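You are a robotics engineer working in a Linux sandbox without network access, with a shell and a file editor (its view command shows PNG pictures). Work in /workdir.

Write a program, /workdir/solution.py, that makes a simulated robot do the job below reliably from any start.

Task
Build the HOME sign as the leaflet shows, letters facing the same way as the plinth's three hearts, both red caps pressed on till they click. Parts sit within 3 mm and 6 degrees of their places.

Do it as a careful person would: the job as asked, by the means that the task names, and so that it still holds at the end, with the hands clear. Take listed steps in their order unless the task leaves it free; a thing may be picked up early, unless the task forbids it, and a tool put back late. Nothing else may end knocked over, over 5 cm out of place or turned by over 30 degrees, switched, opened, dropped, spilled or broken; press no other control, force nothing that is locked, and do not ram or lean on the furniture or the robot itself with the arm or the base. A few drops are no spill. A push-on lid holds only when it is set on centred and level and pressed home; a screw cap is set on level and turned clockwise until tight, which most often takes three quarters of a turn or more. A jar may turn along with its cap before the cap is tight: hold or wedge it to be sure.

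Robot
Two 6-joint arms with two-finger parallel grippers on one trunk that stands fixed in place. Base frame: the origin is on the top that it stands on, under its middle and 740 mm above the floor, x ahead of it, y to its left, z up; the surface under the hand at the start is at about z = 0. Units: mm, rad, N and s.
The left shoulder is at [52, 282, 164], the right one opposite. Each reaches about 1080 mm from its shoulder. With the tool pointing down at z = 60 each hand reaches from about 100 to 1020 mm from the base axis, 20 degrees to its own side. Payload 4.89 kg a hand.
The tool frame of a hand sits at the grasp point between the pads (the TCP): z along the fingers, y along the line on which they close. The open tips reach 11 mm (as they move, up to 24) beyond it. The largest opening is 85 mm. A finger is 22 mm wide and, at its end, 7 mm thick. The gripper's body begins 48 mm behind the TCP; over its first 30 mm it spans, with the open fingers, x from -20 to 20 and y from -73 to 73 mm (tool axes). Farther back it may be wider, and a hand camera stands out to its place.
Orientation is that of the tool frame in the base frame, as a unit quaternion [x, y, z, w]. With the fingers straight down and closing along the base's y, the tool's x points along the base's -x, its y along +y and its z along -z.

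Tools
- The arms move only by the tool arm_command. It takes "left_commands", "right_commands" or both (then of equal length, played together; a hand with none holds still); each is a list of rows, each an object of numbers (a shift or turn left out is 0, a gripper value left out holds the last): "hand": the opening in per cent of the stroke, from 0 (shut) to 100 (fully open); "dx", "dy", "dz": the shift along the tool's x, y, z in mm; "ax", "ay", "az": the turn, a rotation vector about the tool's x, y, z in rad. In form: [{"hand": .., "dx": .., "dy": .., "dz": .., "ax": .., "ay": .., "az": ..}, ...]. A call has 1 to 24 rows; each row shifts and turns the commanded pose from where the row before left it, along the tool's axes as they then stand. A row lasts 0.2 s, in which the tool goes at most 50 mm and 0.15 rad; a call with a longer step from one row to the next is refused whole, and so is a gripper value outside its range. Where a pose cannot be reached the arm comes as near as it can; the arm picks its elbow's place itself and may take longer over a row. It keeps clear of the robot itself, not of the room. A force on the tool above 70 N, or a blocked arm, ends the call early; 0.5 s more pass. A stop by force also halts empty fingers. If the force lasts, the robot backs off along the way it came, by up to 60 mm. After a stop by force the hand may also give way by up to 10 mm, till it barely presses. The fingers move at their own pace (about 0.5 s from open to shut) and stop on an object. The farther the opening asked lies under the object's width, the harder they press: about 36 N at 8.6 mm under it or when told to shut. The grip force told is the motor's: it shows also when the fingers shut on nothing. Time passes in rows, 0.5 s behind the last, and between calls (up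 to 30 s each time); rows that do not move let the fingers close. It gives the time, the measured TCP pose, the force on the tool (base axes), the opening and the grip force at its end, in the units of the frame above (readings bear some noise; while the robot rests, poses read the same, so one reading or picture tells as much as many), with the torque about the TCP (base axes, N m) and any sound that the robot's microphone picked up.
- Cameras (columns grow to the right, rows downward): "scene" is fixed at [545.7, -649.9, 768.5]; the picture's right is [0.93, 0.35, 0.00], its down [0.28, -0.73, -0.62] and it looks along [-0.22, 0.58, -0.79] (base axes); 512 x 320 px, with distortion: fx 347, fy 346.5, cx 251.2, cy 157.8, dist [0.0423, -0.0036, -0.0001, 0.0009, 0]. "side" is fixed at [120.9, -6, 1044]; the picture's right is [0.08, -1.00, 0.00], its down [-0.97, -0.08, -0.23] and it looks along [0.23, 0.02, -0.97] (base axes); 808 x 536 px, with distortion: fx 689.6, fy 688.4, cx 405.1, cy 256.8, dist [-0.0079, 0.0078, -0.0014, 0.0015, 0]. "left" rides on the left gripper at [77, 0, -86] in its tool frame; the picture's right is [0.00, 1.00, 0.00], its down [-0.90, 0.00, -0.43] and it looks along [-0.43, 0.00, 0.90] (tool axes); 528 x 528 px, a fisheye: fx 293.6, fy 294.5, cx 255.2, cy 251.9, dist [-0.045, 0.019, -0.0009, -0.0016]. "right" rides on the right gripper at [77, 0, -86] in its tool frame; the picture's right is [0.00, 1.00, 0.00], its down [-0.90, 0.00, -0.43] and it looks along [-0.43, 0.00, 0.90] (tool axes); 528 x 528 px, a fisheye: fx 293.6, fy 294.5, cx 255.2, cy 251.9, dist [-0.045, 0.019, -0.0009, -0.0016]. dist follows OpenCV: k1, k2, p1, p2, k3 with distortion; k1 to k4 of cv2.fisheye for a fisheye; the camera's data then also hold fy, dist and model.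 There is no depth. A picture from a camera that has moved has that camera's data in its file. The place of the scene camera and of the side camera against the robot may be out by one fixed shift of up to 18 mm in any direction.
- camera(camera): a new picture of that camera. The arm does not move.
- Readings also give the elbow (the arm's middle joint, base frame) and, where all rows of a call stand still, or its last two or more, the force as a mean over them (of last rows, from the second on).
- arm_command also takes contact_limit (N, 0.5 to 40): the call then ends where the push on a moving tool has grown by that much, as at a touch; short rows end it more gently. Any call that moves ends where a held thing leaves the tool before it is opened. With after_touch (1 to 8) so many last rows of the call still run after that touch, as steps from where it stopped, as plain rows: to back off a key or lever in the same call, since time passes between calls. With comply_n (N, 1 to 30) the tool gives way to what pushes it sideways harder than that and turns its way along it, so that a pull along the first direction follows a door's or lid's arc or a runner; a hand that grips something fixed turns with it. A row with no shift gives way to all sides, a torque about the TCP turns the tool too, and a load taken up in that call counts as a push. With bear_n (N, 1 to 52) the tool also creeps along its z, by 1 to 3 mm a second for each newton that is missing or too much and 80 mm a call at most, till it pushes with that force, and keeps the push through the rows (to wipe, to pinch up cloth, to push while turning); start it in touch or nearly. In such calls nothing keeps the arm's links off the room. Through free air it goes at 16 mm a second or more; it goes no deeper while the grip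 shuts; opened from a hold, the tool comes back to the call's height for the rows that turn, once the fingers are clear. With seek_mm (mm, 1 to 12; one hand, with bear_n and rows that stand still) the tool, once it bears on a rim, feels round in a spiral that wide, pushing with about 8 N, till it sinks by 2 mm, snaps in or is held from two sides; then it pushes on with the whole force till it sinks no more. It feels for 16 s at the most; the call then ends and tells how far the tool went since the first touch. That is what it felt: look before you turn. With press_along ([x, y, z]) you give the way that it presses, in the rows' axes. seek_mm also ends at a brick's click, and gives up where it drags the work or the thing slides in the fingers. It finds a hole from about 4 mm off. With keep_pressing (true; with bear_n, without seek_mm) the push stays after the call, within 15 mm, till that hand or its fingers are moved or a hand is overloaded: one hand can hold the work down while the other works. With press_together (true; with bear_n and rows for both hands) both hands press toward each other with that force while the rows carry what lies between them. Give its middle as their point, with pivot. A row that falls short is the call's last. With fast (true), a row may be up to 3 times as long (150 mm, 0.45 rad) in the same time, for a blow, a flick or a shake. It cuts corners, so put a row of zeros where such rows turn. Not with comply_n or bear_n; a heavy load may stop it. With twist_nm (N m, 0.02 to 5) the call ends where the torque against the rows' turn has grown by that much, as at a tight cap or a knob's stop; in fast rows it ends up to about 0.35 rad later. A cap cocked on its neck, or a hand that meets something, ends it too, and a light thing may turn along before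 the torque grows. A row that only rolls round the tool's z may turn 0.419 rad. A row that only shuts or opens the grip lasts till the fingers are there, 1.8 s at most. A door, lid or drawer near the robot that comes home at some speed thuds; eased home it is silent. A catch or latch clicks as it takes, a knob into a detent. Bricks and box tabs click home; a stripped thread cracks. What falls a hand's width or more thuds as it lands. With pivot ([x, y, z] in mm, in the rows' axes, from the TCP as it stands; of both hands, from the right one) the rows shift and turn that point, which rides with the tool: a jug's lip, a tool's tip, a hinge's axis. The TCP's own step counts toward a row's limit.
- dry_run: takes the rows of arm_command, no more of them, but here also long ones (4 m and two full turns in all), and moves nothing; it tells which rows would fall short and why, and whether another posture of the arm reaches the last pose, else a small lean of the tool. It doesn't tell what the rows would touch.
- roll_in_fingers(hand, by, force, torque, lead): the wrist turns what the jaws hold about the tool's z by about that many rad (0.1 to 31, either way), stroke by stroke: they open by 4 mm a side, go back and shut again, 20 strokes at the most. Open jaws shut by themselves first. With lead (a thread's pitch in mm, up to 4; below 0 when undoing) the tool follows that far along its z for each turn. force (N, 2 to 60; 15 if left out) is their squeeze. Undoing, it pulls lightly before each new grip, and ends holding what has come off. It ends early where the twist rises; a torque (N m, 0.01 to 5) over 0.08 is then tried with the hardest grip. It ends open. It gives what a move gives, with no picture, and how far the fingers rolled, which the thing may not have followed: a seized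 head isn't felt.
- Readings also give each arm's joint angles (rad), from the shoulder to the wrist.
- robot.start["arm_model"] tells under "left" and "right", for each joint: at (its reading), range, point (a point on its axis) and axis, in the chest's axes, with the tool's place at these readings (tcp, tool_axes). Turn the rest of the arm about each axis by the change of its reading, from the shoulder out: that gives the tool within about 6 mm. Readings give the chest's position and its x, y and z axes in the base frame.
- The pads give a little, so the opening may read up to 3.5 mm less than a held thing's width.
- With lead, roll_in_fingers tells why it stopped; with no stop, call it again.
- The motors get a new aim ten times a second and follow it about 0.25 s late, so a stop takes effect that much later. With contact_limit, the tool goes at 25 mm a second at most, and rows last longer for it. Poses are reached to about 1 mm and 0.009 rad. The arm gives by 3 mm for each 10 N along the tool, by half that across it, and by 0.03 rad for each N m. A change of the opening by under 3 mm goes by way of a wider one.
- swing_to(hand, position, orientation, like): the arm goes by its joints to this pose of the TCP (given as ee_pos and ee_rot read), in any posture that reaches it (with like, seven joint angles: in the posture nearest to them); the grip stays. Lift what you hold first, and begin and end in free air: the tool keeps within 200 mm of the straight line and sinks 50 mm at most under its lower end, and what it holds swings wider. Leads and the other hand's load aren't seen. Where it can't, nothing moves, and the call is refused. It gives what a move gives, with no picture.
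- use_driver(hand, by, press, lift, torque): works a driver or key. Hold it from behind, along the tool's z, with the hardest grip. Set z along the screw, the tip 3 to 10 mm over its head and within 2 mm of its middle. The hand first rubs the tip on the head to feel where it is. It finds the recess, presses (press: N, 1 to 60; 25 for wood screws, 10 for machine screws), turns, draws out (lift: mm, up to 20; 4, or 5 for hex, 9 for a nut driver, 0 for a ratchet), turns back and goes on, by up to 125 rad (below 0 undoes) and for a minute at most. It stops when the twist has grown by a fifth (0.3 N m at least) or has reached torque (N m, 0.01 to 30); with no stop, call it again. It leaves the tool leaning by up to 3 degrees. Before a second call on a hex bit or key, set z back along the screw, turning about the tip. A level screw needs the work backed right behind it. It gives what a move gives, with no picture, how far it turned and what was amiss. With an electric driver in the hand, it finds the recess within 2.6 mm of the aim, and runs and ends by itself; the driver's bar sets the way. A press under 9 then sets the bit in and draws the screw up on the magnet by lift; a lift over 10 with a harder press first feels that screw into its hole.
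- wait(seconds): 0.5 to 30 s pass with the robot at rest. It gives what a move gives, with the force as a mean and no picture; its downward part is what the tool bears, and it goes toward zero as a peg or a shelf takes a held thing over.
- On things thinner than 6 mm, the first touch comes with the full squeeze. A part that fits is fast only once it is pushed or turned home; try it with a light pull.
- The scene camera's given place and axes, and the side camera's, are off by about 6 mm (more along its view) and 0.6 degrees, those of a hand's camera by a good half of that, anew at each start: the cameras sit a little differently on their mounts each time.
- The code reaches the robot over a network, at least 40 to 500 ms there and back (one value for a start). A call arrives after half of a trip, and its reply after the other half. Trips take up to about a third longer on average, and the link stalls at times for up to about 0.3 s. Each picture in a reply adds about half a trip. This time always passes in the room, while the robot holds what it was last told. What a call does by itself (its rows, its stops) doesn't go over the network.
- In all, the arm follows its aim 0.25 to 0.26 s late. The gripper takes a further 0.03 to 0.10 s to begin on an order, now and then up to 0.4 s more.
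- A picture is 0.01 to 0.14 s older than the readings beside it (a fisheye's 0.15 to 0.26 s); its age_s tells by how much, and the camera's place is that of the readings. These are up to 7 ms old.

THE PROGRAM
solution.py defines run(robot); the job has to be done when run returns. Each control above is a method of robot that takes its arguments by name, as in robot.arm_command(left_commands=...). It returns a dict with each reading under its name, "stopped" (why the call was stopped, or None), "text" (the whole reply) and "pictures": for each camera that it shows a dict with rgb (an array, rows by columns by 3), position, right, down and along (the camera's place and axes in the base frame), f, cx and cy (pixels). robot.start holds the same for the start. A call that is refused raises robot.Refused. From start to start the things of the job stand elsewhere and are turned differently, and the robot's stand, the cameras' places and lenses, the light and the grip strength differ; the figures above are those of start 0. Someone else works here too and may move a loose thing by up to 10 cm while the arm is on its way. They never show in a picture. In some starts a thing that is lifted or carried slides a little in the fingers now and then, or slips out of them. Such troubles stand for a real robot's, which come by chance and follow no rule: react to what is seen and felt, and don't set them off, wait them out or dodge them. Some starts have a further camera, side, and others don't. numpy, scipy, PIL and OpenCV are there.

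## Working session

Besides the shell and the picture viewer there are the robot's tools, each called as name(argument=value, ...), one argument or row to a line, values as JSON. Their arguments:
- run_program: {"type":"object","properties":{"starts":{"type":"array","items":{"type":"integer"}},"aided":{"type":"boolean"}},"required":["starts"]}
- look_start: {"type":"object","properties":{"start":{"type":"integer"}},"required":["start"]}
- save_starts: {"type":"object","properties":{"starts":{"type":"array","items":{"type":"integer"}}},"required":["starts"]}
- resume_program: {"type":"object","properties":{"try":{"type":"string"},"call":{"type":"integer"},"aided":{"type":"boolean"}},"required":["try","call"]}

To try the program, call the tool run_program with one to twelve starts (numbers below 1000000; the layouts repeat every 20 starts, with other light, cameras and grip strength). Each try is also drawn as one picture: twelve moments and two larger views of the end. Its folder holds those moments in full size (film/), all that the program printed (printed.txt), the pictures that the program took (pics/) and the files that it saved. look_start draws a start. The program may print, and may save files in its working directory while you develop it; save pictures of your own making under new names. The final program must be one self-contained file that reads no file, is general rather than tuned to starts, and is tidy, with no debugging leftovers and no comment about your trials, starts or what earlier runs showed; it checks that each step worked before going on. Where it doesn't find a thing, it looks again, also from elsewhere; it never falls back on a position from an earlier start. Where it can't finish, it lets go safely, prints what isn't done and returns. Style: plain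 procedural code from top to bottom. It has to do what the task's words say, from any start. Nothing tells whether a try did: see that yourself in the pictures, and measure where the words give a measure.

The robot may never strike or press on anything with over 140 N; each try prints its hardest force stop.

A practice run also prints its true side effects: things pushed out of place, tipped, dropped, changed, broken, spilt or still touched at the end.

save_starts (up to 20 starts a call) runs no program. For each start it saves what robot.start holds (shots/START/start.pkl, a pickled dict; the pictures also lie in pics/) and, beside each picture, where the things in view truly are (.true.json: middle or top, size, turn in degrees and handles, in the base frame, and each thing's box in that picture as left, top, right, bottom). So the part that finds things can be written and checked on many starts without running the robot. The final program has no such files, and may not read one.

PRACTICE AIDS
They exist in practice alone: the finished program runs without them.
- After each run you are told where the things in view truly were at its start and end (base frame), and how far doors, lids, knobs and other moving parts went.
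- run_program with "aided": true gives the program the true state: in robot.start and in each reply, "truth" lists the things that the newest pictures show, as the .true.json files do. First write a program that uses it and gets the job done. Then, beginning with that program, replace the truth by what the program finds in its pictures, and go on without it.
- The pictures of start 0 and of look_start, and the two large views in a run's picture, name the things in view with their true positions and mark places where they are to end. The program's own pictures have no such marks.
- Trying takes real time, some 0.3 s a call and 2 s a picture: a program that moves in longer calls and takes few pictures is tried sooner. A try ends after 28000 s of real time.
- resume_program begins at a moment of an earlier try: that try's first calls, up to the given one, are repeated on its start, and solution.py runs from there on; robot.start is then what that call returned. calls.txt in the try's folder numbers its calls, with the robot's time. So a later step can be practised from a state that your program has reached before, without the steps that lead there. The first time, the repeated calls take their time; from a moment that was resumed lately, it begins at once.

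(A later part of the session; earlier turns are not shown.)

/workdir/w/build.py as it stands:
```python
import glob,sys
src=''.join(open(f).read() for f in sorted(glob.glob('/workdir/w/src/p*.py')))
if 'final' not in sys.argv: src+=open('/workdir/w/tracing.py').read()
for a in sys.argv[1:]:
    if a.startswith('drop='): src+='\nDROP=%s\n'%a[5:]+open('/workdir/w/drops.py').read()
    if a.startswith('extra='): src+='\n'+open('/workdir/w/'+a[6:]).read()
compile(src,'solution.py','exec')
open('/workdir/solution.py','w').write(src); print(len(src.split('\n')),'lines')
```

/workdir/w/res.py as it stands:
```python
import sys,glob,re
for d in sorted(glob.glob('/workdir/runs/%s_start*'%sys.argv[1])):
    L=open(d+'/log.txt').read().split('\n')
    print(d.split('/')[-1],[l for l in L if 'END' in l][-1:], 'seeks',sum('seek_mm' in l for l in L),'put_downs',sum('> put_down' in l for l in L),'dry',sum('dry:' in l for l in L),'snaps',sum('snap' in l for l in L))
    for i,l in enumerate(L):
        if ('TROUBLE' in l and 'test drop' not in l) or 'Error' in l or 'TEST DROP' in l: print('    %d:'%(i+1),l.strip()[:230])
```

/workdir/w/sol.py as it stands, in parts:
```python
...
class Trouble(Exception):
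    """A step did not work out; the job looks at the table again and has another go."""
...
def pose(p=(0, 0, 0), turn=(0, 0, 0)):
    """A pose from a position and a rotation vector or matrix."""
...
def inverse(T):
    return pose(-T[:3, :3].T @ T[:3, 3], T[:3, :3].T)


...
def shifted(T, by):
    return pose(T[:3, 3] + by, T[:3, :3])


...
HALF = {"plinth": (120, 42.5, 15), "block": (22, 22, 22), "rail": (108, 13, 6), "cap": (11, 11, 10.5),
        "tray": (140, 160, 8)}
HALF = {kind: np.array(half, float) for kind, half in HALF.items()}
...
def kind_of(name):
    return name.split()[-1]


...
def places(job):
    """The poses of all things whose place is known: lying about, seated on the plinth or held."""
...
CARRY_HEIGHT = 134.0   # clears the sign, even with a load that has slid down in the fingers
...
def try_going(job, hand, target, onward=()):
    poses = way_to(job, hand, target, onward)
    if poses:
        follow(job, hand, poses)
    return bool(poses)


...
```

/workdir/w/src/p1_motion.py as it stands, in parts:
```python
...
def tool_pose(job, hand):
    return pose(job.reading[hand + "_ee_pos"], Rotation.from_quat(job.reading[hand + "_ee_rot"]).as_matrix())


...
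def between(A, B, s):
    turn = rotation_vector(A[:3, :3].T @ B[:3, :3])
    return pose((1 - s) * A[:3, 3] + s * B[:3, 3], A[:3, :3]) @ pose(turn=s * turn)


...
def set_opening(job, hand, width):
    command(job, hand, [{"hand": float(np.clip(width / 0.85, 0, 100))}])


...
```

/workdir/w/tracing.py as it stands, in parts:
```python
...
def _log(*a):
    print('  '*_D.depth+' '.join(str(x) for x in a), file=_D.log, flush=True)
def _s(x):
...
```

View /workdir/w/a.png

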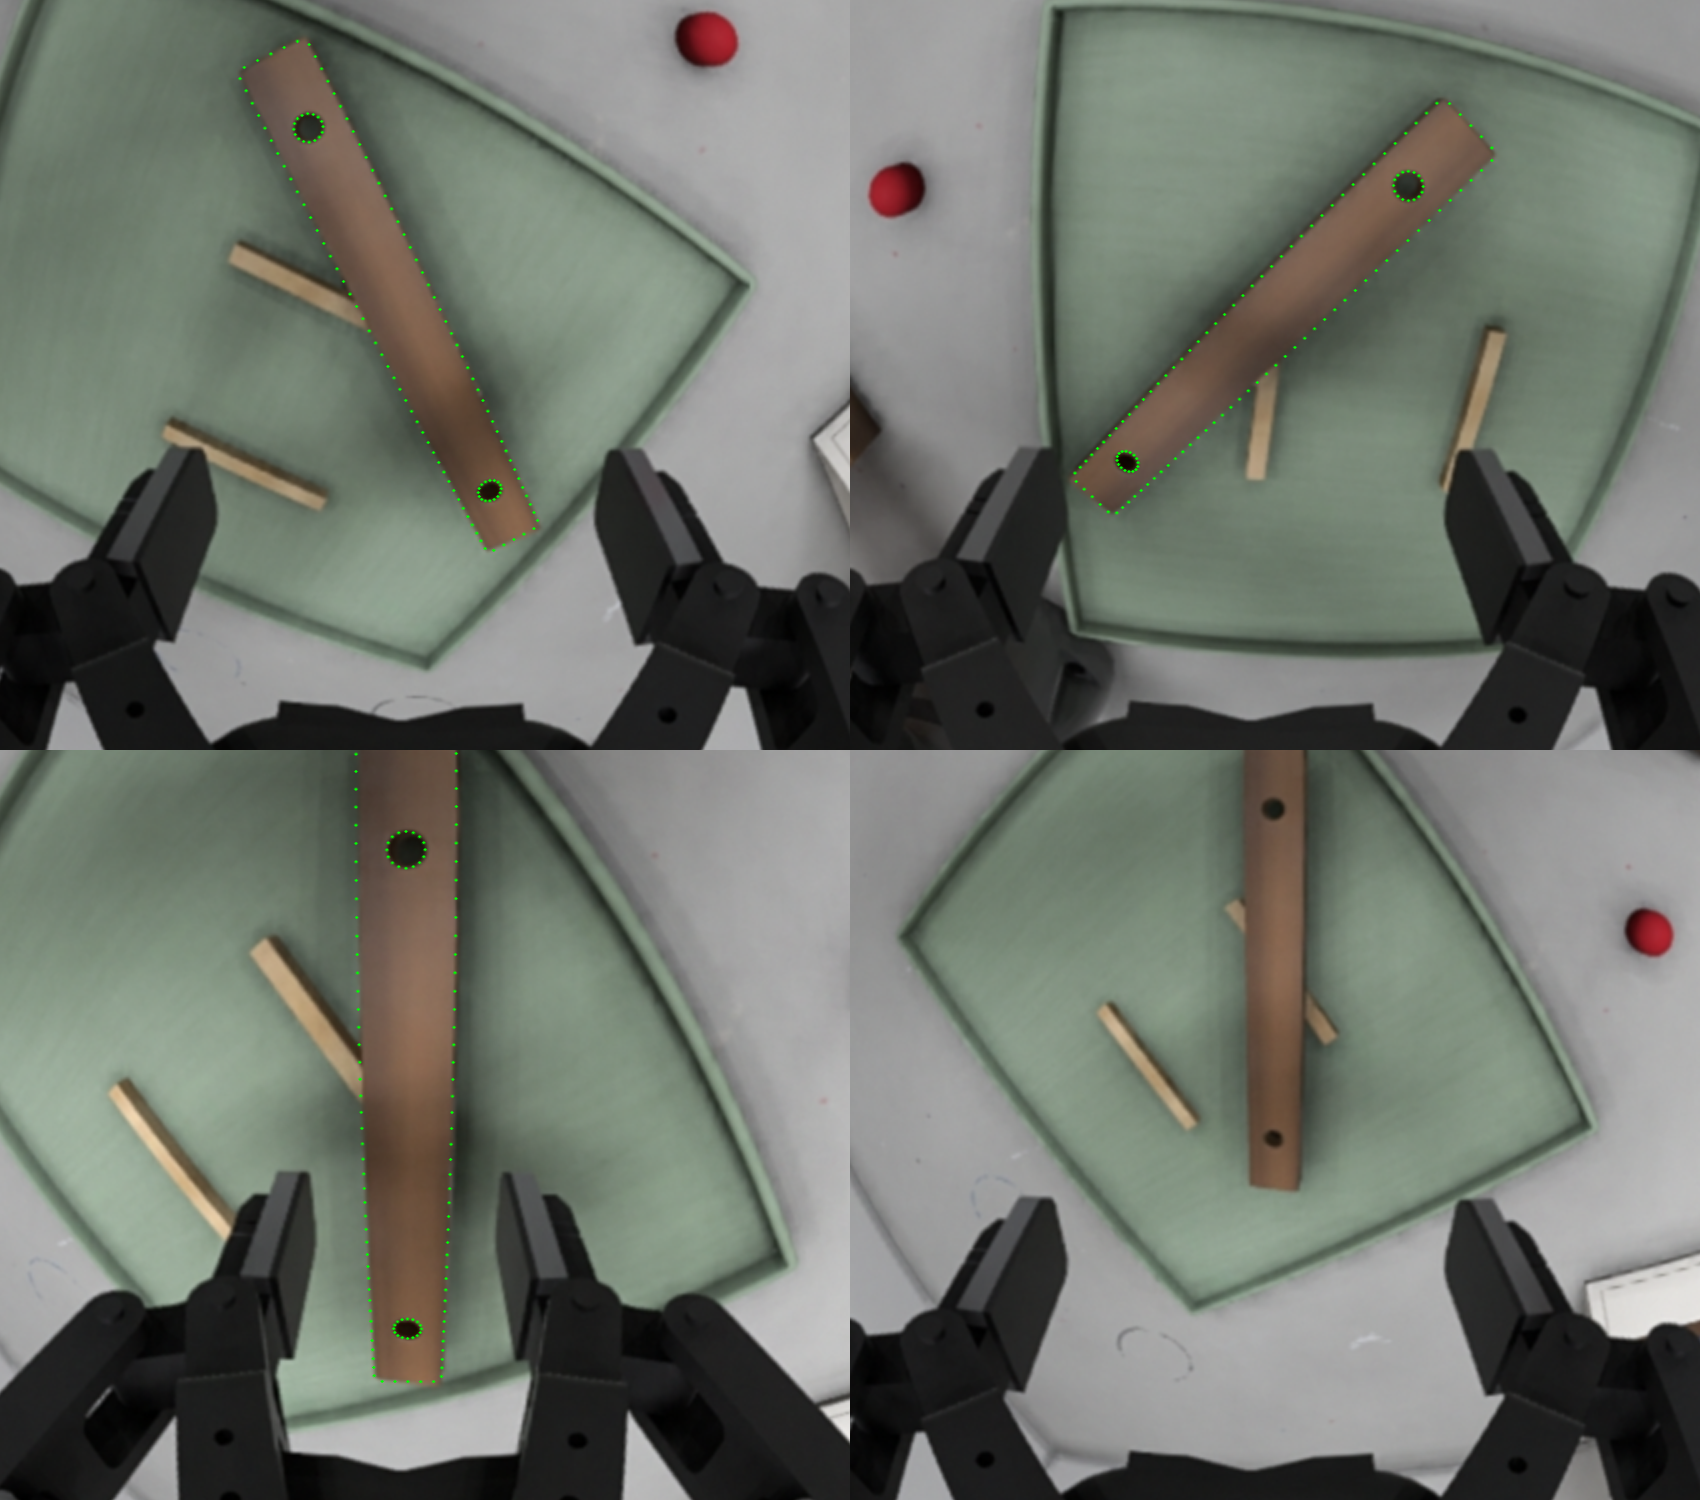

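```bash
cd /workdir/w; cat > drops.py <<'EOF'


# ---- development only: lets parts fall on purpose, to practise picking them up again
_dropped=set(); _insert=insert
def insert(job,goal):
    name=job.held
    if name not in _dropped and name in DROP:
        _dropped.add(name); T=tool_pose(job,job.hand); rng=np.random.default_rng(int(abs(T[0,3])*100))
        B=shifted(goal,(CARRY_HEIGHT+HALF[kind_of(name)][2]-goal[2,3])*Z)@inverse(job.grip)
        f=float(np.clip(rng.uniform(-0.1,1.15),0,1))
        turn=rng.uniform(0.05,0.45)*rng.choice([-1,1])*(X if name=='rail' or rng.random()<0.4 else Y)
        try_going(job,job.hand,shifted(between(T,B,f),12*Z)@pose(turn=turn))
        _log('!! TEST DROP',name,'f %.2f'%f,_s(places(job)[name]))
        set_opening(job,job.hand,85); job.held=None
        raise Trouble('test drop')
    _insert(job,goal)
EOF
cd ..; python3 w/build.py drop=PARTS
```

```text
1673 lines
```

run_program(
  starts=[60,63,66,72,74,78],
  aided=true,
)

```text
start 60: the program ran to its end; ended at 1307 s after 716 calls; force stops 0; side effects: none; picture: runs/016_start60/film.png
truly, at the start (base frame, mm): sign plinth middle [315.0, -43.0, 50.0], turned -90.0 degrees; black letter block middle [346.0, 219.0, 27.0], turned -91.0 degrees; white letter block middle [355.0, 322.0, 27.0], turned 76.0 degrees; blue letter block middle [477.0, 31.0, 22.0], turned 43.0 degrees; purple letter block middle [435.0, 158.0, 27.0], turned -37.0 degrees; sign rail middle [379.0, -346.0, 19.0], turned 37.0 degrees; red dowel cap middle [427.0, -69.0, 10.0], turned -30.0 degrees; red dowel cap middle [231.0, -95.0, 10.0], turned 62.0 degrees; sign leaflet middle [639.0, -76.0, 133.0], turned -89.0 degrees; letter tray middle [361.0, 244.0,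 8.0], turned -90.0 degrees; rail tray middle [338.0, -386.0, 8.0], turned -100.0 degrees
truly, at the end (base frame, mm): sign plinth middle [315.0, -43.0, 50.0], turned -90.0 degrees; black letter block middle [315.0, 34.0, 56.0], turned 90.0 degrees; white letter block middle [315.0, -18.0, 56.0], turned -90.0 degrees; blue letter block middle [315.0, -69.0, 56.0], turned -90.0 degrees; purple letter block middle [315.0, -121.0, 56.0], turned -90.0 degrees; sign rail middle [315.0, -43.0, 84.0], turned 90.0 degrees; red dowel cap middle [315.0, 35.0, 101.0], turned -46.0 degrees; red dowel cap middle [315.0, -121.0, 101.0], turned -45.0 degrees; sign leaflet middle [639.0, -76.0, 133.0], turned -89.0 degrees; rail tray middle [338.0, -386.0, 8.0], turned -100.0 degrees
test drop
test drop
test drop
test drop
test drop
test drop
the first cap did not go down on its dowel
test drop
the sign is built

start 63: the program ran to its end; ended at 2501 s after 1437 calls; force stops 0; side effects: none; picture: runs/016_start63/film.png
truly, at the start (base frame, mm): sign plinth middle [224.0, -92.0, 50.0], turned -4.0 degrees; black letter block middle [470.0, 63.0, 27.0], turned -71.0 degrees; white letter block middle [384.0, 244.0, 27.0], turned 27.0 degrees; blue letter block middle [402.0, 148.0, 27.0], turned 98.0 degrees; purple letter block middle [280.0, 84.0, 27.0], turned -73.0 degrees; sign rail middle [327.0, -370.0, 18.0], turned 162.0 degrees; red dowel cap middle [315.0, -198.0, 10.0], turned -85.0 degrees; sign leaflet middle [645.0, -125.0, 133.0], turned -90.0 degrees; letter tray middle [357.0, 166.0, 8.0], turned -90.0 degrees; rail tray middle [349.0, -427.0, 8.0], turned -95.0 degrees
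truly, at the end (base frame, mm): sign plinth middle [224.0, -92.0, 50.0], turned -4.0 degrees; black letter block middle [146.0, -87.0, 56.0], turned -4.0 degrees; white letter block middle [229.0, -20.0, 22.0], turned -13.0 degrees; blue letter block middle [250.0, -94.0, 56.0], turned -4.0 degrees; purple letter block middle [301.0, -98.0, 56.0], turned -5.0 degrees; sign rail middle [327.0, -370.0, 18.0], turned 162.0 degrees; red dowel cap middle [315.0, -198.0, 10.0], turned -85.0 degrees; red dowel cap middle [201.0, -519.0, 15.0], turned -133.0 degrees; sign leaflet middle [645.0, -125.0, 133.0], turned -90.0 degrees; rail tray middle [349.0, -427.0, 8.0], turned -95.0 degrees; letter tray middle [357.0, 166.0, 8.0], turned -90.0 degrees
test drop
test drop
not to be seen: heart block
not to be seen: heart block
not to be seen: heart block
not to be seen: heart block
not to be seen: heart block
not to be seen: heart block
test drop
test drop
not to be seen: heart block
not to be seen: heart block
the heart block is not where it was
not to be seen: heart block
not to be seen: heart block
not to be seen: heart block
not to be seen: heart block
not done: heart block, rail, first cap, second cap not in place

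start 66: the program ran to its end; ended at 1327 s after 918 calls; force stops 0; side effects: none; picture: runs/016_start66/film.png
truly, at the start (base frame, mm): sign plinth middle [246.0, -52.0, 50.0], turned 8.0 degrees; black letter block middle [402.0, 340.0, 27.0], turned -167.0 degrees; white letter block middle [190.0, 81.0, 22.0], turned -142.0 degrees; blue letter block middle [237.0, 287.0, 27.0], turned -44.0 degrees; purple letter block middle [323.0, 375.0, 27.0], turned -38.0 degrees; sign rail middle [315.0, -388.0, 11.0], turned -179.0 degrees; red dowel cap middle [283.0, -305.0, 15.0], turned -178.0 degrees; red dowel cap middle [500.0, -126.0, 10.0], turned -96.0 degrees; sign leaflet middle [638.0, -5.0, 133.0], turned -90.0 degrees; letter tray middle [360.0, 278.0, 8.0], turned -92.0 degrees; rail tray middle [331.0, -319.0, 8.0], turned -86.0 degrees
truly, at the end (base frame, mm): sign plinth middle [246.0, -53.0, 50.0], turned 8.0 degrees; black letter block middle [169.0, -63.0, 56.0], turned 8.0 degrees; white letter block middle [219.0, -56.0, 56.0], turned 8.0 degrees; blue letter block middle [272.0, -49.0, 56.0], turned 8.0 degrees; purple letter block middle [323.0, -43.0, 56.0], turned 7.0 degrees; sign rail middle [245.0, -52.0, 84.0], turned 8.0 degrees; red dowel cap middle [169.0, -63.0, 101.0], turned 155.0 degrees; red dowel cap middle [323.0, -42.0, 101.0], turned -149.0 degrees; rail tray middle [331.0, -319.0, 8.0], turned -86.0 degrees; sign leaflet middle [638.0, -5.0, 133.0], turned -90.0 degrees
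test drop
the heart block is not where it was
test drop
test drop
test drop
test drop
test drop
test drop
the sign is built

start 72: the program ran to its end; ended at 2415 s after 1277 calls; force stops 0; side effects: none; picture: runs/016_start72/film.png
truly, at the start (base frame, mm): sign plinth middle [191.0, -100.0, 50.0], turned 121.0 degrees; black letter block middle [372.0, 323.0, 27.0], turned 153.0 degrees; white letter block middle [377.0, 240.0, 27.0], turned 60.0 degrees; blue letter block middle [416.0, -10.0, 22.0], turned 145.0 degrees; purple letter block middle [299.0, 288.0, 27.0], turned -96.0 degrees; sign rail middle [310.0, -395.0, 19.0], turned -90.0 degrees; red dowel cap middle [361.0, -328.0, 15.0], turned 165.0 degrees; red dowel cap middle [357.0, -125.0, 10.0], turned -51.0 degrees; sign leaflet middle [588.0, -105.0, 133.0], turned -90.0 degrees
truly, at the end (base frame, mm): sign plinth middle [190.0, -100.0, 50.0], turned 120.0 degrees; black letter block middle [229.0, -166.0, 56.0], turned 121.0 degrees; white letter block middle [204.0, -122.0, 56.0], turned 119.0 degrees; blue letter block middle [176.0, -77.0, 56.0], turned 120.0 degrees; purple letter block middle [151.0, -33.0, 56.0], turned 120.0 degrees; sign rail middle [190.0, -100.0, 84.0], turned -59.0 degrees; red dowel cap middle [150.0, -32.0, 101.0], turned -5.0 degrees; red dowel cap middle [286.0, -158.0, 10.0], turned 57.0 degrees; sign leaflet middle [588.0, -105.0, 133.0], turned -90.0 degrees; rail tray middle [300.0, -395.0, 8.0], turned -90.0 degrees
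test drop
the H block has slid too far in the fingers
test drop
the right hand did not arrive: stopped in row 9 (right hand): the held thing left the tool; the commanded pose is now the measured one
test drop
the left hand did not arrive: stopped in row 7 (left hand): the held thing left the tool; the commanded pose is now the measured one
test drop
the left hand did not arrive: stopped in row 8 (left hand): the held thing left the tool; the commanded pose is now the measured one
test drop
test drop
test drop
the fingers did not get the second cap
the right hand did not arrive: stopped in row 4 (right hand): the held thing left the tool; the commanded pose is now the measured one
the fingers did not get the second cap
the right hand did not arrive: stopped in row 4 (right hand): the held thing left the tool; the commanded pose is now the measured one
no hand gets a grip on the second cap
no hand gets a grip on the second cap
no hand gets a grip on the second cap
no hand gets a grip on the second cap
no hand gets a grip on the second cap
no hand gets a grip on the second cap
no hand gets a grip on the second cap
no hand gets a grip on the second cap
no hand gets a grip on the second cap
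the second cap has moved
no hand gets a grip on the second cap
not done: second cap not in place

start 74: the program ran to its end; ended at 2155 s after 1271 calls; force stops 0; side effects: none; picture: runs/016_start74/film.png
truly, at the start (base frame, mm): sign plinth middle [265.0, -105.0, 50.0], turned -90.0 degrees; black letter block middle [160.0, -89.0, 22.0], turned 107.0 degrees; white letter block middle [429.0, -99.0, 22.0], turned 1.0 degrees; blue letter block middle [145.0, -2.0, 22.0], turned 82.0 degrees; purple letter block middle [262.0, 289.0, 27.0], turned 86.0 degrees; sign rail middle [322.0, -400.0, 19.0], turned -90.0 degrees; red dowel cap middle [187.0, -215.0, 10.0], turned -7.0 degrees; red dowel cap middle [282.0, -507.0, 15.0], turned -160.0 degrees; sign leaflet middle [588.0, -105.0, 133.0], turned -90.0 degrees; letter tray middle [276.0, 202.0, 8.0], turned -90.0 degrees; rail tray middle [312.0, -400.0, 8.0], turned -90.0 degrees
truly, at the end (base frame, mm): sign plinth middle [265.0, -105.0, 50.0], turned -90.0 degrees; black letter block middle [266.0, -27.0, 56.0], turned 90.0 degrees; white letter block middle [266.0, -79.0, 56.0], turned -90.0 degrees; blue letter block middle [265.0, -131.0, 56.0], turned -90.0 degrees; purple letter block middle [265.0, -183.0, 56.0], turned -90.0 degrees; sign rail middle [266.0, -105.0, 84.0], turned -90.0 degrees; red dowel cap middle [128.0, -171.0, 10.0], turned 176.0 degrees; red dowel cap middle [282.0, -507.0, 15.0], turned -160.0 degrees; letter tray middle [276.0, 202.0, 8.0], turned -90.0 degrees; sign leaflet middle [588.0, -105.0, 133.0], turned -90.0 degrees
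test drop
the H block is not where it was
test drop
the right hand did not arrive: stopped in row 15 (right hand): the held thing left the tool; the commanded pose is now the measured one
the heart block is not where it was
test drop
test drop
the left hand did not arrive: stopped in row 9 (left hand): the held thing left the tool; the commanded pose is now the measured one
the left hand did not arrive: stopped in row 8 (left hand): the held thing left the tool; the commanded pose is now the measured one
the left hand did not arrive: stopped in row 9 (left hand): the held thing left the tool; the commanded pose is now the measured one
test drop
test drop
there is no free spot for the first cap
there is no free spot for the first cap
there is no free spot for the first cap
there is no free spot for the first cap
there is no free spot for the first cap
there is no free spot for the first cap
there is no free spot for the first cap
there is no free spot for the first cap
there is no free spot for the first cap
there is no free spot for the first cap
there is no free spot for the first cap
there is no free spot for the first cap
there is no free spot for the first cap
there is no free spot for the first cap
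there is no free spot for the first cap
not done: first cap, second cap not in place

start 78: the program ran to its end; ended at 1344 s after 827 calls; force stops 0; side effects: none; picture: runs/016_start78/film.png
truly, at the start (base frame, mm): sign plinth middle [315.0, -55.0, 50.0], turned -90.0 degrees; black letter block middle [451.0, 293.0, 27.0], turned -79.0 degrees; white letter block middle [200.0, -45.0, 22.0], turned -29.0 degrees; blue letter block middle [431.0, 62.0, 22.0], turned -19.0 degrees; purple letter block middle [393.0, 365.0, 27.0], turned -152.0 degrees; sign rail middle [279.0, -324.0, 11.0], turned -47.0 degrees; red dowel cap middle [456.0, -192.0, 10.0], turned 121.0 degrees; red dowel cap middle [418.0, -427.0, 15.0], turned -178.0 degrees; sign leaflet middle [632.0, -86.0, 133.0], turned -90.0 degrees; letter tray middle [328.0, 284.0, 8.0], turned -78.0 degrees; rail tray middle [336.0, -372.0, 8.0], turned -94.0 degrees
truly, at the end (base frame, mm): sign plinth middle [315.0, -55.0, 50.0], turned -90.0 degrees; black letter block middle [315.0, 23.0, 56.0], turned 90.0 degrees; white letter block middle [200.0, 0.0, 22.0], turned 117.0 degrees; blue letter block middle [315.0, -82.0, 56.0], turned -90.0 degrees; purple letter block middle [315.0, -133.0, 56.0], turned -90.0 degrees; sign rail middle [279.0, -324.0, 11.0], turned -47.0 degrees; red dowel cap middle [515.0, -179.0, 10.0], turned 144.0 degrees; red dowel cap middle [418.0, -427.0, 15.0], turned -178.0 degrees; letter tray middle [328.0, 284.0, 8.0], turned -78.0 degrees; sign leaflet middle [632.0, -86.0, 133.0], turned -90.0 degrees
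test drop
the heart block is not where it was
the heart block is not where it was
the heart block is not where it was
the heart block is not where it was
the heart block is not where it was
the heart block is not where it was
the heart block is not where it was
the left hand did not arrive: stopped in row 9 (left hand): the held thing left the tool; the commanded pose is now the measured one
test drop
test drop
test drop
the left hand did not arrive: stopped in row 9 (left hand): the held thing left the tool; the commanded pose is now the measured one
the left hand did not arrive: stopped in row 9 (left hand): the held thing left the tool; the commanded pose is now the measured one
not done: heart block, rail, first cap, second cap not in place
```

```bash
cd /workdir; python3 w/res.py 016 | cut -c1-170 | uniq -f1 | head -120; grep -n -B9 "held thing left the tool;" runs/016_start7[48]/log.txt | grep -v "dry:\|settle" | cut -c1-220 | head -70
```

```text
016_start60 ['END calls 716 pictures 112 real 1095 s robot t 1306.7'] seeks 0 put_downs 3 dry 0 snaps 2
    55: !! TEST DROP H block f 0.97 T(318.8 39.6 167.9|y-90.4 t13.3)
    105: !! TEST DROP heart block f 0.93 T(318.1 8.9 168.7|y-78.4 t9.4)
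    159: !! TEST DROP M block f 0.50 T(403.7 -16.8 168.4|y-22.0 t16.1)
    260: !! TEST DROP E block f 0.92 T(324.3 -99.9 169.8|y-82.0 t25.4)
    313: !! TEST DROP rail f 0.30 T(354.4 -250.8 152.9|y53.0 t21.5)
    361: !! TEST DROP first cap f 0.00 T(460.8 -46.3 157.1|y-127.1 t4.1)
    394: !! TROUBLE the first cap did not go down on its dowel
    425: !! TEST DROP second cap f 0.86 T(304.7 -122.4 157.8|y-12.8 t19.1)
016_start63 ['END calls 1437 pictures 276 real 2288 s robot t 2500.8'] seeks 0 put_downs 2 dry 0 snaps 0
    53: !! TEST DROP H block f 0.24 T(394.7 30.2 168.7|y-55.2 t8.4)
    102: !! TEST DROP heart block f 1.00 T(193.7 -87.2 170.7|y-4.2 t21.3)
    128: !! TROUBLE not to be seen: heart block
    271: !! TEST DROP M block f 0.70 T(297.0 -19.2 167.7|y26.7 t4.1)
    347: !! TEST DROP E block f 0.10 T(283.5 65.5 169.1|y-66.1 t3.8)
    430: !! TROUBLE not to be seen: heart block
    469: !! TROUBLE the heart block is not where it was
    494: !! TROUBLE not to be seen: heart block
016_start66 ['END calls 918 pictures 132 real 1245 s robot t 1327.1'] seeks 0 put_downs 8 dry 0 snaps 2
    54: !! TEST DROP H block f 0.35 T(319.4 200.6 169.0|y-104.8 t6.6)
    94: !! TROUBLE the heart block is not where it was
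    114: !! TEST DROP heart block f 0.98 T(218.7 -46.3 167.9|y5.4 t22.8)
    186: !! TEST DROP M block f 1.00 T(273.5 -46.2 168.8|y7.4 t6.6)
    267: !! TEST DROP E block f 0.00 T(326.3 379.6 168.9|y-37.4 t19.8)
    339: !! TEST DROP rail f 0.80 T(258.1 -123.8 153.0|y6.3 t18.0)
    408: !! TEST DROP first cap f 0.46 T(229.9 -190.7 156.5|y130.0 t11.7)
    496: !! TEST DROP second cap f 0.70 T(379.5 -69.2 157.5|y-39.0 t8.2)
016_start72 ['END calls 1277 pictures 195 real 2928 s robot t 2414.6'] seeks 0 put_downs 9 dry 1 snaps 1
    56: !! TEST DROP H block f 0.38 T(323.7 133.3 169.2|y140.6 t22.7)
    80: !! TROUBLE the H block has slid too far in the fingers
    136: !! TEST DROP heart block f 0.57 T(278.2 38.9 168.6|y94.5 t13.7)
    239: !! TROUBLE the right hand did not arrive: stopped in row 9 (right hand): the held thing left the tool; the commanded pose is now the measured one
    261: !! TEST DROP M block f 0.95 T(191.4 -80.6 169.4|y121.6 t20.3)
    311: !! TROUBLE the left hand did not arrive: stopped in row 7 (left hand): the held thing left the tool; the commanded pose is now the measured one
    359: !! TEST DROP E block f 0.00 T(299.6 290.6 168.3|y-95.8 t14.9)
    403: !! TROUBLE the left hand did not arrive: stopped in row 8 (left hand): the held thing left the tool; the commanded pose is now the measured one
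    502: !! TEST DROP rail f 0.34 T(268.3 -295.6 152.1|y100.4 t7.0)
    551: !! TEST DROP first cap f 0.24 T(328.3 -292.4 156.5|y-144.7 t11.1)
    642: !! TEST DROP second cap f 0.05 T(346.3 -129.3 157.2|y67.8 t17.4)
    660: !! TROUBLE the fingers did not get the second cap
    663: !! TROUBLE the right hand did not arrive: stopped in row 4 (right hand): the held thing left the tool; the commanded pose is now the measured one
    678: !! TROUBLE the fingers did not get the second cap
    681: !! TROUBLE the right hand did not arrive: stopped in row 4 (right hand): the held thing left the tool; the commanded pose is now the measured one
    687: !! TROUBLE no hand gets a grip on the second cap
    779: !! TROUBLE the second cap has moved
    789: !! TROUBLE no hand gets a grip on the second cap
016_start74 ['END calls 1271 pictures 206 real 1893 s robot t 2154.8'] seeks 0 put_downs 32 dry 1 snaps 0
    58: !! TEST DROP H block f 1.00 T(264.7 -33.4 169.5|y-90.2 t21.6)
    92: !! TROUBLE the H block is not where it was
    169: !! TEST DROP heart block f 0.62 T(329.6 -86.3 167.0|y-55.6 t10.8)
    192: !! TROUBLE the right hand did not arrive: stopped in row 15 (right hand): the held thing left the tool; the commanded pose is now the measured one
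    255: !! TROUBLE the heart block is not where it was
    308: !! TEST DROP M block f 1.00 T(264.1 -135.6 168.9|y-90.5 t20.6)
    418: !! TEST DROP E block f 0.40 T(262.0 103.7 167.9|y15.4 t15.3)
    537: !! TROUBLE the left hand did not arrive: stopped in row 9 (left hand): the held thing left the tool; the commanded pose is now the measured one
    561: !! TROUBLE the left hand did not arrive: stopped in row 8 (left hand): the held thing left the tool; the commanded pose is now the measured one
    681: !! TROUBLE the left hand did not arrive: stopped in row 9 (left hand): the held thing left the tool; the commanded pose is now the measured one
    732: !! TEST DROP rail f 1.00 T(266.3 -103.8 152.8|y89.9 t3.5)
    782: !! TEST DROP first cap f 0.60 T(235.6 -103.8 156.5|y162.7 t5.7)
    803: !! TROUBLE there is no free spot for the first cap
016_start78 ['END calls 827 pictures 131 real 1204 s robot t 1343.4'] seeks 0 put_downs 7 dry 2 snaps 0
    53: !! TEST DROP H block f 0.23 T(418.6 231.7 168.7|y-81.6 t4.0)
    115: !! TROUBLE the heart block is not where it was
    206: !! TROUBLE the left hand did not arrive: stopped in row 9 (left hand): the held thing left the tool; the commanded pose is now the measured one
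    224: !! TEST DROP M block f 0.67 T(359.0 -30.4 168.6|y-62.4 t18.4)
    311: !! TEST DROP E block f 0.00 T(395.2 367.0 167.9|y-152.1 t6.7)
    387: !! TEST DROP heart block f 0.66 T(275.1 -33.0 167.8|y-69.8 t6.1)
    431: !! TROUBLE the left hand did not arrive: stopped in row 9 (left hand): the held thing left the tool; the commanded pose is now the measured one
runs/016_start74/log.txt-183-     cmd right 1 {} stop:  pos [ 372.6 -119.8   79.5] F [ 0.1  0.  -0.1] w 60.7 t 486.1
runs/016_start74/log.txt-184-  > pick  heart block plan(right T(367.5 -83.3 36.2|y23.2 t24.0) w44 gap8 grip[-0.   -0.   15.23]) {'chances': 0} @284
runs/016_start74/log.txt-185-     picture 49 right T(350.0 -91.4 82.1|y23.0 t23.9)
runs/016_start74/log.txt-187-       cmd right 10 {'contact_limit': 6} stop:  pos [367.2 -83.2  36.1] F [-1.   0.2 -0.7] w 60.7 t 497.6
runs/016_start74/log.txt-189-       cmd right 1 {} stop:  pos [367.5 -83.4  36.1] F [-1.1  0.2  0.3] w 44.2 t 500.4
runs/016_start74/log.txt-190-> put_down   @291
runs/016_start74/log.txt-191-     cmd right 15 {} stop: stopped in row 15 (right hand): the held thing left the tool pos [ 396.2 -111.   100.1] F [-0.1 -0.4  0.4] w 0.1 t 514.8 heard: thud
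runs/016_start74/log.txt:192:  !! TROUBLE the right hand did not arrive: stopped in row 15 (right hand): the held thing left the tool; the commanded pose is now the measured one
--
runs/016_start74/log.txt-528-   studied E block T(513.3 237.9 22.0|y-163.6 t0.4) err [ 0.33 -0.07  0.04] yaw -0.6 (true tilt 0) [0.99, 0.89, 0.95]
runs/016_start74/log.txt-529-     cmd left 1 {} stop:  pos [477.9 253.2  79.1] F [-0.7  0.2  0.4] w 60.2 t 1387.9
runs/016_start74/log.txt-530-  > pick  E block plan(left T(513.4 237.9 37.3|y-163.6 t0.3) w44 gap8 grip[ 0.   -0.   15.23]) {'chances': 4} @799
runs/016_start74/log.txt-531-     picture 131 left T(512.1 236.7 87.6|y-163.6 t0.3)
runs/016_start74/log.txt-533-       cmd left 9 {'contact_limit': 6} stop:  pos [514.  237.9  37.7] F [0.1 0.8 0.8] w 60.2 t 1397.9
runs/016_start74/log.txt-535-       cmd left 1 {} stop:  pos [513.4 238.1  37.9] F [-0.6 -0.7  0.6] w 44.0 t 1402.7
runs/016_start74/log.txt-536-       cmd left 9 {} stop: stopped in row 9 (left hand): the held thing left the tool pos [513.3 237.5 172.4] F [ 0.2  0.5 -0.3] w 0.0 t 1405.4
runs/016_start74/log.txt:537:    !! TROUBLE the left hand did not arrive: stopped in row 9 (left hand): the held thing left the tool; the commanded pose is now the measured one
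--
runs/016_start74/log.txt-552-     cmd left 1 {} stop:  pos [529.7 213.8  80.7] F [-0.2  0.8 -1.1] w 60.2 t 1445.6
runs/016_start74/log.txt-553-  > pick  E block plan(left T(527.5 245.2 35.2|y-102.8 t32.0) w44 gap8 grip[ 0.    0.   15.23]) {'chances': 0} @835
runs/016_start74/log.txt-554-     picture 137 left T(521.4 218.1 77.8|y-103.2 t31.8)
runs/016_start74/log.txt-556-       cmd left 9 {'contact_limit': 6} stop:  pos [527.2 246.4  34.3] F [-0.4 -0.3  0.8] w 60.2 t 1455.6
runs/016_start74/log.txt-558-       cmd left 1 {} stop:  pos [527.1 245.3  35.5] F [-0.3  1.1  2. ] w 44.0 t 1462.6
runs/016_start74/log.txt-559-> put_down   @847
runs/016_start74/log.txt-560-     cmd left 19 {} stop: stopped in row 8 (left hand): the held thing left the tool pos [535.2 243.9 172. ] F [-0.8  0.   0.1] w 0.1 t 1469.0 heard: thud
runs/016_start74/log.txt:561:  !! TROUBLE the left hand did not arrive: stopped in row 8 (left hand): the held thing left the tool; the commanded pose is now the measured one
--
runs/016_start74/log.txt-672-     cmd left 1 {} stop:  pos [521.1 279.4  79. ] F [ 0.3 -0.1  1. ] w 59.7 t 1767.9
runs/016_start74/log.txt-673-  > pick  E block plan(left T(563.0 276.2 36.9|y-49.7 t16.0) w44 gap8 grip[-0.    0.   15.23]) {'chances': 0} @1027
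runs/016_start74/log.txt-674-     picture 167 left T(571.6 265.2 85.2|y-50.1 t16.0)
runs/016_start74/log.txt-676-       cmd left 10 {'contact_limit': 6} stop:  pos [562.4 276.4  36.4] F [0.  0.1 0. ] w 59.7 t 1780.7
runs/016_start74/log.txt-678-       cmd left 1 {} stop:  pos [563.4 275.9  36.6] F [ 0.2 -0.5 -0.9] w 44.1 t 1784.6
runs/016_start74/log.txt-679-> put_down   @1036
runs/016_start74/log.txt-680-     cmd left 14 {} stop: stopped in row 9 (left hand): the held thing left the tool pos [552.9 236.8 172.5] F [-0.4  0.7 -0.3] w 0.0 t 1797.0 heard: thud
runs/016_start74/log.txt:681:  !! TROUBLE the left hand did not arrive: stopped in row 9 (left hand): the held thing left the tool; the commanded pose is now the measured one
--
runs/016_start78/log.txt-197-   studied M block T(430.5 62.6 22.3|y-19.7 t0.4) err [-0.48  0.62  0.34] yaw -0.7 (true tilt 0) [0.85, 0.93]
runs/016_start78/log.txt-198-     cmd left 1 {} stop:  pos [446.5  25.9  81.5] F [ 0.5  0.8 -0.2] w 60.1 t 458.6
runs/016_start78/log.txt-199-  > pick  M block plan(left T(430.5 62.6 37.6|y-19.7 t0.1) w44 gap8 grip[ 0.   -0.   15.23]) {'chances': 4} @300
runs/016_start78/log.txt-200-     picture 55 left T(430.7 62.3 86.3|y-19.5 t0.3)
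runs/016_start78/log.txt-202-       cmd left 10 {'contact_limit': 6} stop:  pos [431.5  61.7  36.2] F [0.9 1.  0.5] w 60.1 t 478.6
runs/016_start78/log.txt-204-       cmd left 1 {} stop:  pos [430.8  62.6  37.4] F [ 0.2  0.2 -0.3] w 43.9 t 483.4
runs/016_start78/log.txt-205-       cmd left 9 {} stop: stopped in row 9 (left hand): the held thing left the tool pos [430.3  61.5 166.4] F [ 0.5 -0.3  0.1] w 0.0 t 485.9
runs/016_start78/log.txt:206:    !! TROUBLE the left hand did not arrive: stopped in row 9 (left hand): the held thing left the tool; the commanded pose is now the measured one
--
runs/016_start78/log.txt-422-   studied heart block T(217.9 26.7 22.3|y14.9 t89.9) err [-0.15 -0.3   0.31] yaw -65.1 (true tilt 90) [1.0, 0.82]
runs/016_start78/log.txt-423-     cmd left 1 {} stop:  pos [256.7  27.   79.5] F [-0.3  0.   0.1] w 60.2 t 1033.2
runs/016_start78/log.txt-424-  > pick  heart block plan(left T(218.4 18.6 35.2|y-86.7 t32.0) w44 gap8 grip[ 0.    0.   15.23]) {'chances': 0} @646
runs/016_start78/log.txt-425-     picture 105 left T(222.2 -8.2 77.8|y-86.7 t32.2)
runs/016_start78/log.txt-427-       cmd left 9 {'contact_limit': 6} stop:  pos [218.8  18.3  35. ] F [ 0.3  1.2 -0.3] w 60.2 t 1050.3
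runs/016_start78/log.txt-429-       cmd left 1 {} stop:  pos [217.8  18.6  35.4] F [0.8 0.  0.3] w 44.0 t 1054.0
runs/016_start78/log.txt-430-       cmd left 9 {} stop: stopped in row 9 (left hand): the held thing left the tool pos [218.   18.9 168. ] F [ 0.  -0.6 -0.2] w 0.0 t 1056.8
runs/016_start78/log.txt:431:    !! TROUBLE the left hand did not arrive: stopped in row 9 (left hand): the held thing left the tool; the commanded pose is now the measured one
--
runs/016_start78/log.txt-445-   studied heart block T(207.4 -15.7 22.4|y-156.5 t89.9) err [-0.58  0.27  0.39] yaw 179.5 (true tilt 90) [0.86, 0.85, 0.84, 0.9]
runs/016_start78/log.txt-446-     cmd left 1 {} stop:  pos [170.7 -30.3  79.1] F [-0.1 -0.3 -0.1] w 59.6 t 1100.5
runs/016_start78/log.txt-447-  > pick  heart block plan(left T(204.2 -8.3 35.3|y113.4 t32.0) w44 gap8 grip[-0.    0.   15.23]) {'chances': 0} @681
runs/016_start78/log.txt-448-     picture 111 left T(192.2 15.3 79.6|y113.7 t32.2)
runs/016_start78/log.txt-450-       cmd left 10 {'contact_limit': 6} stop:  pos [204.2  -8.9  35. ] F [ 0.   0.8 -0.5] w 59.6 t 1112.4
runs/016_start78/log.txt-452-       cmd left 1 {} stop:  pos [203.9  -8.6  34.9] F [-0.3 -0.2  0.3] w 43.9 t 1119.5
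runs/016_start78/log.txt-453-       cmd left 9 {} stop: stopped in row 9 (left hand): the held thing left the tool pos [203.8  -7.4 162.3] F [1.4 0.2 0.5] w 0.2 t 1121.9
runs/016_start78/log.txt:454:    !! TROUBLE the left hand did not arrive: stopped in row 9 (left hand): the held thing left the tool; the commanded pose is now the measured one
```

```bash
cd /workdir; sed -n 104,150p runs/016_start78/log.txt | cut -c1-200;  sed -n 86,100p runs/016_start66/log.txt | cut -c1-200; sed -n 100,130p runs/016_start63/log.txt | cut -c1-200;  sed -n 82,96p runs/016_start74/log.txt | cut -c1-200; sed -n 245,258p runs/016_start74/log.txt | cut -c1-200
```

```text
   height over -0.10
   height over -0.10
  > let_go   @188
       cmd left 1 {} stop:  pos [315.4  22.8  79.3] F [0.2 0.  0.5] w 52.7 t 288.9
       cmd left 1 {} stop:  pos [314.4  22.5 123.8] F [ 0.5 -0.5 -0.5] w 85.1 t 292.1
  > check_seat  H block  @191
     picture 32 left T(314.4 22.5 123.8|y180.0 t0.7)
> fetch  heart block  @193
  > study  heart block  @193
     picture 33 left T(162.2 -44.8 79.7|y-180.0 t0.3)
      stock: LOST heart block T(200.7 -43.6 23.3|y62.5 t0.6)
    !! TROUBLE the heart block is not where it was
> recover   @197
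     cmd left 1 {} stop:  pos [162.2 -44.8  79.7] F [ 0.   0.2 -0.3] w 85.1 t 304.3
     cmd left 1 {} stop:  pos [163.9 -43.4 190.9] F [-0.1  0.3 -0.2] w 85.1 t 308.1
   picture 34 left T(163.9 -43.4 190.9|y-180.0 t0.3)
> survey  [heart block]  @203
   picture 35 left T(343.3 149.8 300.1|y-180.0 t0.4)
    stock: heart block new T(200.8 -43.4 23.9|y62.8 t0.4) err [0.83 1.62 1.93] yaw 91.8 (true tilt 0)
> fetch  heart block  @207
  > study  heart block  @207
     picture 36 left T(163.3 -44.8 81.4|y-180.0 t0.3)
      stock: LOST heart block T(200.8 -43.4 23.9|y62.8 t0.4)
    !! TROUBLE the heart block is not where it was
> recover   @211
     cmd left 1 {} stop:  pos [163.3 -44.8  81.4] F [ 0.   0.  -0.7] w 85.1 t 326.6
     cmd left 1 {} stop:  pos [163.4 -45.3 191. ] F [-0.1  0.3 -0.7] w 85.1 t 330.5
   picture 37 left T(163.4 -45.3 191.0|y-180.0 t0.3)
> survey  [heart block]  @217
   picture 38 left T(344.1 150.2 300.5|y-180.0 t0.3)
    stock: heart block new T(200.8 -43.7 23.7|y62.7 t0.5) err [0.78 1.34 1.65] yaw 91.7 (true tilt 0)
> fetch  heart block  @221
  > study  heart block  @221
     picture 39 left T(161.6 -43.0 80.3|y-179.9 t0.3)
      stock: LOST heart block T(200.8 -43.7 23.7|y62.7 t0.5)
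    !! TROUBLE the heart block is not where it was
> recover   @225
     cmd left 1 {} stop:  pos [161.6 -43.   80.3] F [0.  0.4 0.1] w 85.1 t 347.9
     cmd left 1 {} stop:  pos [162.  -42.1 190.2] F [ 0.1 -0.5 -0.1] w 85.1 t 351.6
   picture 40 left T(161.9 -42.1 190.2|y-179.9 t0.3)
> survey  [heart block]  @231
   picture 41 left T(346.5 150.3 300.3|y180.0 t0.3)
    stock: heart block new T(200.9 -43.6 23.7|y62.6 t0.5) err [0.92 1.41 1.74] yaw 91.6 (true tilt 0)
> fetch  heart block  @235
  > study  heart block  @235
     picture 42 left T(161.3 -43.4 79.1|y180.0 t0.2)
      stock: LOST heart block T(200.9 -43.6 23.7|y62.6 t0.5)
       cmd left 1 {} stop:  pos [168.  -62.4  71.8] F [ 0.2 -0.2 -0.2] w 53.3 t 203.6
       cmd left 1 {} stop:  pos [167.7 -63.1 117. ] F [ 0.5 -1.  -0.1] w 85.0 t 206.3
  > check_seat  H block  @146
     picture 27 left T(167.7 -63.1 117.0|y7.7 t0.4)
> fetch  heart block  @148
  > study  heart block  @148
     picture 28 left T(231.7 82.2 80.2|y-0.1 t0.3)
      stock: LOST heart block T(190.4 81.7 22.7|y38.6 t0.4)
    !! TROUBLE the heart block is not where it was
> recover   @152
     cmd left 1 {} stop:  pos [231.7  82.2  80.2] F [0.1 0.3 0.3] w 85.0 t 217.2
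     cmd left 1 {} stop:  pos [230.8  81.6 189. ] F [ 0.1 -0.8  0. ] w 85.0 t 220.7
   picture 29 left T(230.8 81.6 189.0|y-0.1 t0.3)
    stock: heart block new T(137.8 65.1 23.3|y45.7 t0.1) err [0.77 0.1  1.27] yaw 179.7 (true tilt 0)
> fetch  heart block  @158
     settle 0.4 calls 1 from [-0.03  1.24  0.46] to [ 0.17  0.04 -0.74] mrad [ 1.4  -3.41 -0.34]
       cmd left 1 {} stop:  pos [384.  244.7  41.9] F [ 0.  -0.6 -0.1] w 44.1 t 242.0
!! TEST DROP heart block f 1.00 T(193.7 -87.2 170.7|y-4.2 t21.3)
   cmd left 1 {} stop:  pos [199.3 -87.4 184. ] F [0.3 0.7 0.1] w 85.2 t 248.7
> recover   @170
     cmd left 1 {} stop:  pos [199.6 -88.6 189.3] F [0.2 0.4 0.8] w 85.2 t 252.9
   picture 31 left T(199.6 -88.6 189.3|y175.8 t21.7)
> survey  [heart block]  @175
   picture 32 left T(345.4 148.5 298.6|y179.8 t0.2)
   picture 33 left T(369.3 401.0 283.1|y-179.9 t0.2)
  > park  left  @183
   picture 34 right T(345.2 -149.6 300.2|y179.7 t0.2)
   picture 35 right T(370.4 -400.8 279.2|y-179.8 t0.5)
   picture 36 right T(300.9 -0.5 229.8|y-90.3 t0.1)
   picture 37 right T(300.5 0.2 229.1|y90.3 t0.1)
    stock: rail from T(327.4 -369.5 17.5|y161.8 t14.5) T(324.9 -377.1 17.5|y158.6 t14.4) err [-2.07 -7.15 -0.5 ] yaw -3.4 (true tilt 11)
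   picture 38 right T(398.6 -560.8 230.0|y179.9 t0.2)
    stock: rail from T(324.9 -377.1 17.5|y158.6 t14.4) T(329.0 -368.2 16.3|y162.7 t9.0) err [ 2.01  1.83 -1.72] yaw 0.7 (true tilt 11)
   picture 39 right T(300.7 -198.6 230.7|y-8.1 t0.3)
   picture 40 right T(420.7 -380.0 199.5|y-90.0 t0.5)
   picture 41 right T(420.0 -380.3 198.4|y90.3 t0.2)
   picture 42 right T(181.1 -129.2 199.3|y179.4 t0.4)
   picture 43 right T(562.2 -418.6 226.2|y180.0 t0.1)
  > park  right  @230
   picture 44 left T(300.9 -0.3 229.6|y-90.0 t0.2)
   picture 45 left T(301.2 -0.7 230.3|y90.2 t0.3)
   picture 46 left T(418.2 380.5 201.6|y-90.2 t0.3)
   picture 47 left T(421.0 379.3 198.3|y90.4 t0.2)
  !! TROUBLE not to be seen: heart block
> recover   @253
     cmd left 1 {} stop:  pos [421.  379.3 198.3] F [-0.4  0.2  0.6] w 85.2 t 399.9
     cmd left 11 {'contact_limit': 4} stop: stopped in row 9 (left hand): TOUCH pos [399.3  -0.2  45.2] F [-0.5  1.1  0.9] w 44.1 t 250.2
  > let_go   @139
       cmd left 1 {} stop:  pos [399.2  -0.2  45.1] F [-0.8  0.2  0.2] w 53.1 t 251.3
       cmd left 1 {} stop:  pos [399.9   0.7 109.5] F [ 0.1 -0.1  0.4] w 85.2 t 254.8
   picture 26 left T(399.7 -0.1 190.1|y101.2 t0.1)
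    stock: H block new T(399.1 -0.1 21.8|y11.1 t0.2) err [ 0.15 -0.1  -0.2 ] yaw -89.9 (true tilt 90)
> fetch  H block  @145
  > study  H block  @145
     picture 27 left T(398.5 39.7 78.9|y90.0 t0.3)
      stock: LOST H block T(399.1 -0.1 21.8|y11.1 t0.2)
    !! TROUBLE the H block is not where it was
> recover   @149
     cmd left 1 {} stop:  pos [398.5  39.7  78.8] F [-0.8  0.6  0.2] w 85.2 t 268.1
     cmd left 1 {} stop:  pos [398.2  39.5 190.8] F [0.2 0.1 0.4] w 85.2 t 271.8
   picture 28 left T(398.2 39.5 190.8|y90.0 t0.3)
  > let_go   @371
       cmd right 1 {} stop:  pos [ 402.8 -127.7   40.2] F [ 0.3 -0.8  0. ] w 53.5 t 660.5
       cmd right 1 {} stop:  pos [ 413.3 -150.9  109.9] F [ 0.   0.7 -0.1] w 85.1 t 664.1
   picture 63 right T(413.6 -151.1 189.8|y-65.6 t35.8)
    stock: heart block new T(403.2 -128.8 21.4|y24.4 t0.5) err [-0.84  0.17 -0.57] yaw -179.6 (true tilt 0)
> fetch  heart block  @377
  > study  heart block  @377
     picture 64 right T(418.6 -164.8 79.7|y-67.4 t0.2)
     picture 65 right T(430.6 -101.1 79.4|y44.8 t0.3)
      stock: LOST heart block T(403.2 -128.8 21.4|y24.4 t0.5)
    !! TROUBLE the heart block is not where it was
> recover   @386
     cmd right 1 {} stop:  pos [ 430.6 -101.1   79.4] F [-0.8 -0.1  0.2] w 85.1 t 690.0
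     cmd right 1 {} stop:  pos [ 429.5 -101.9  189.1] F [-0.7  0.1 -0.3] w 85.1 t 693.8
```

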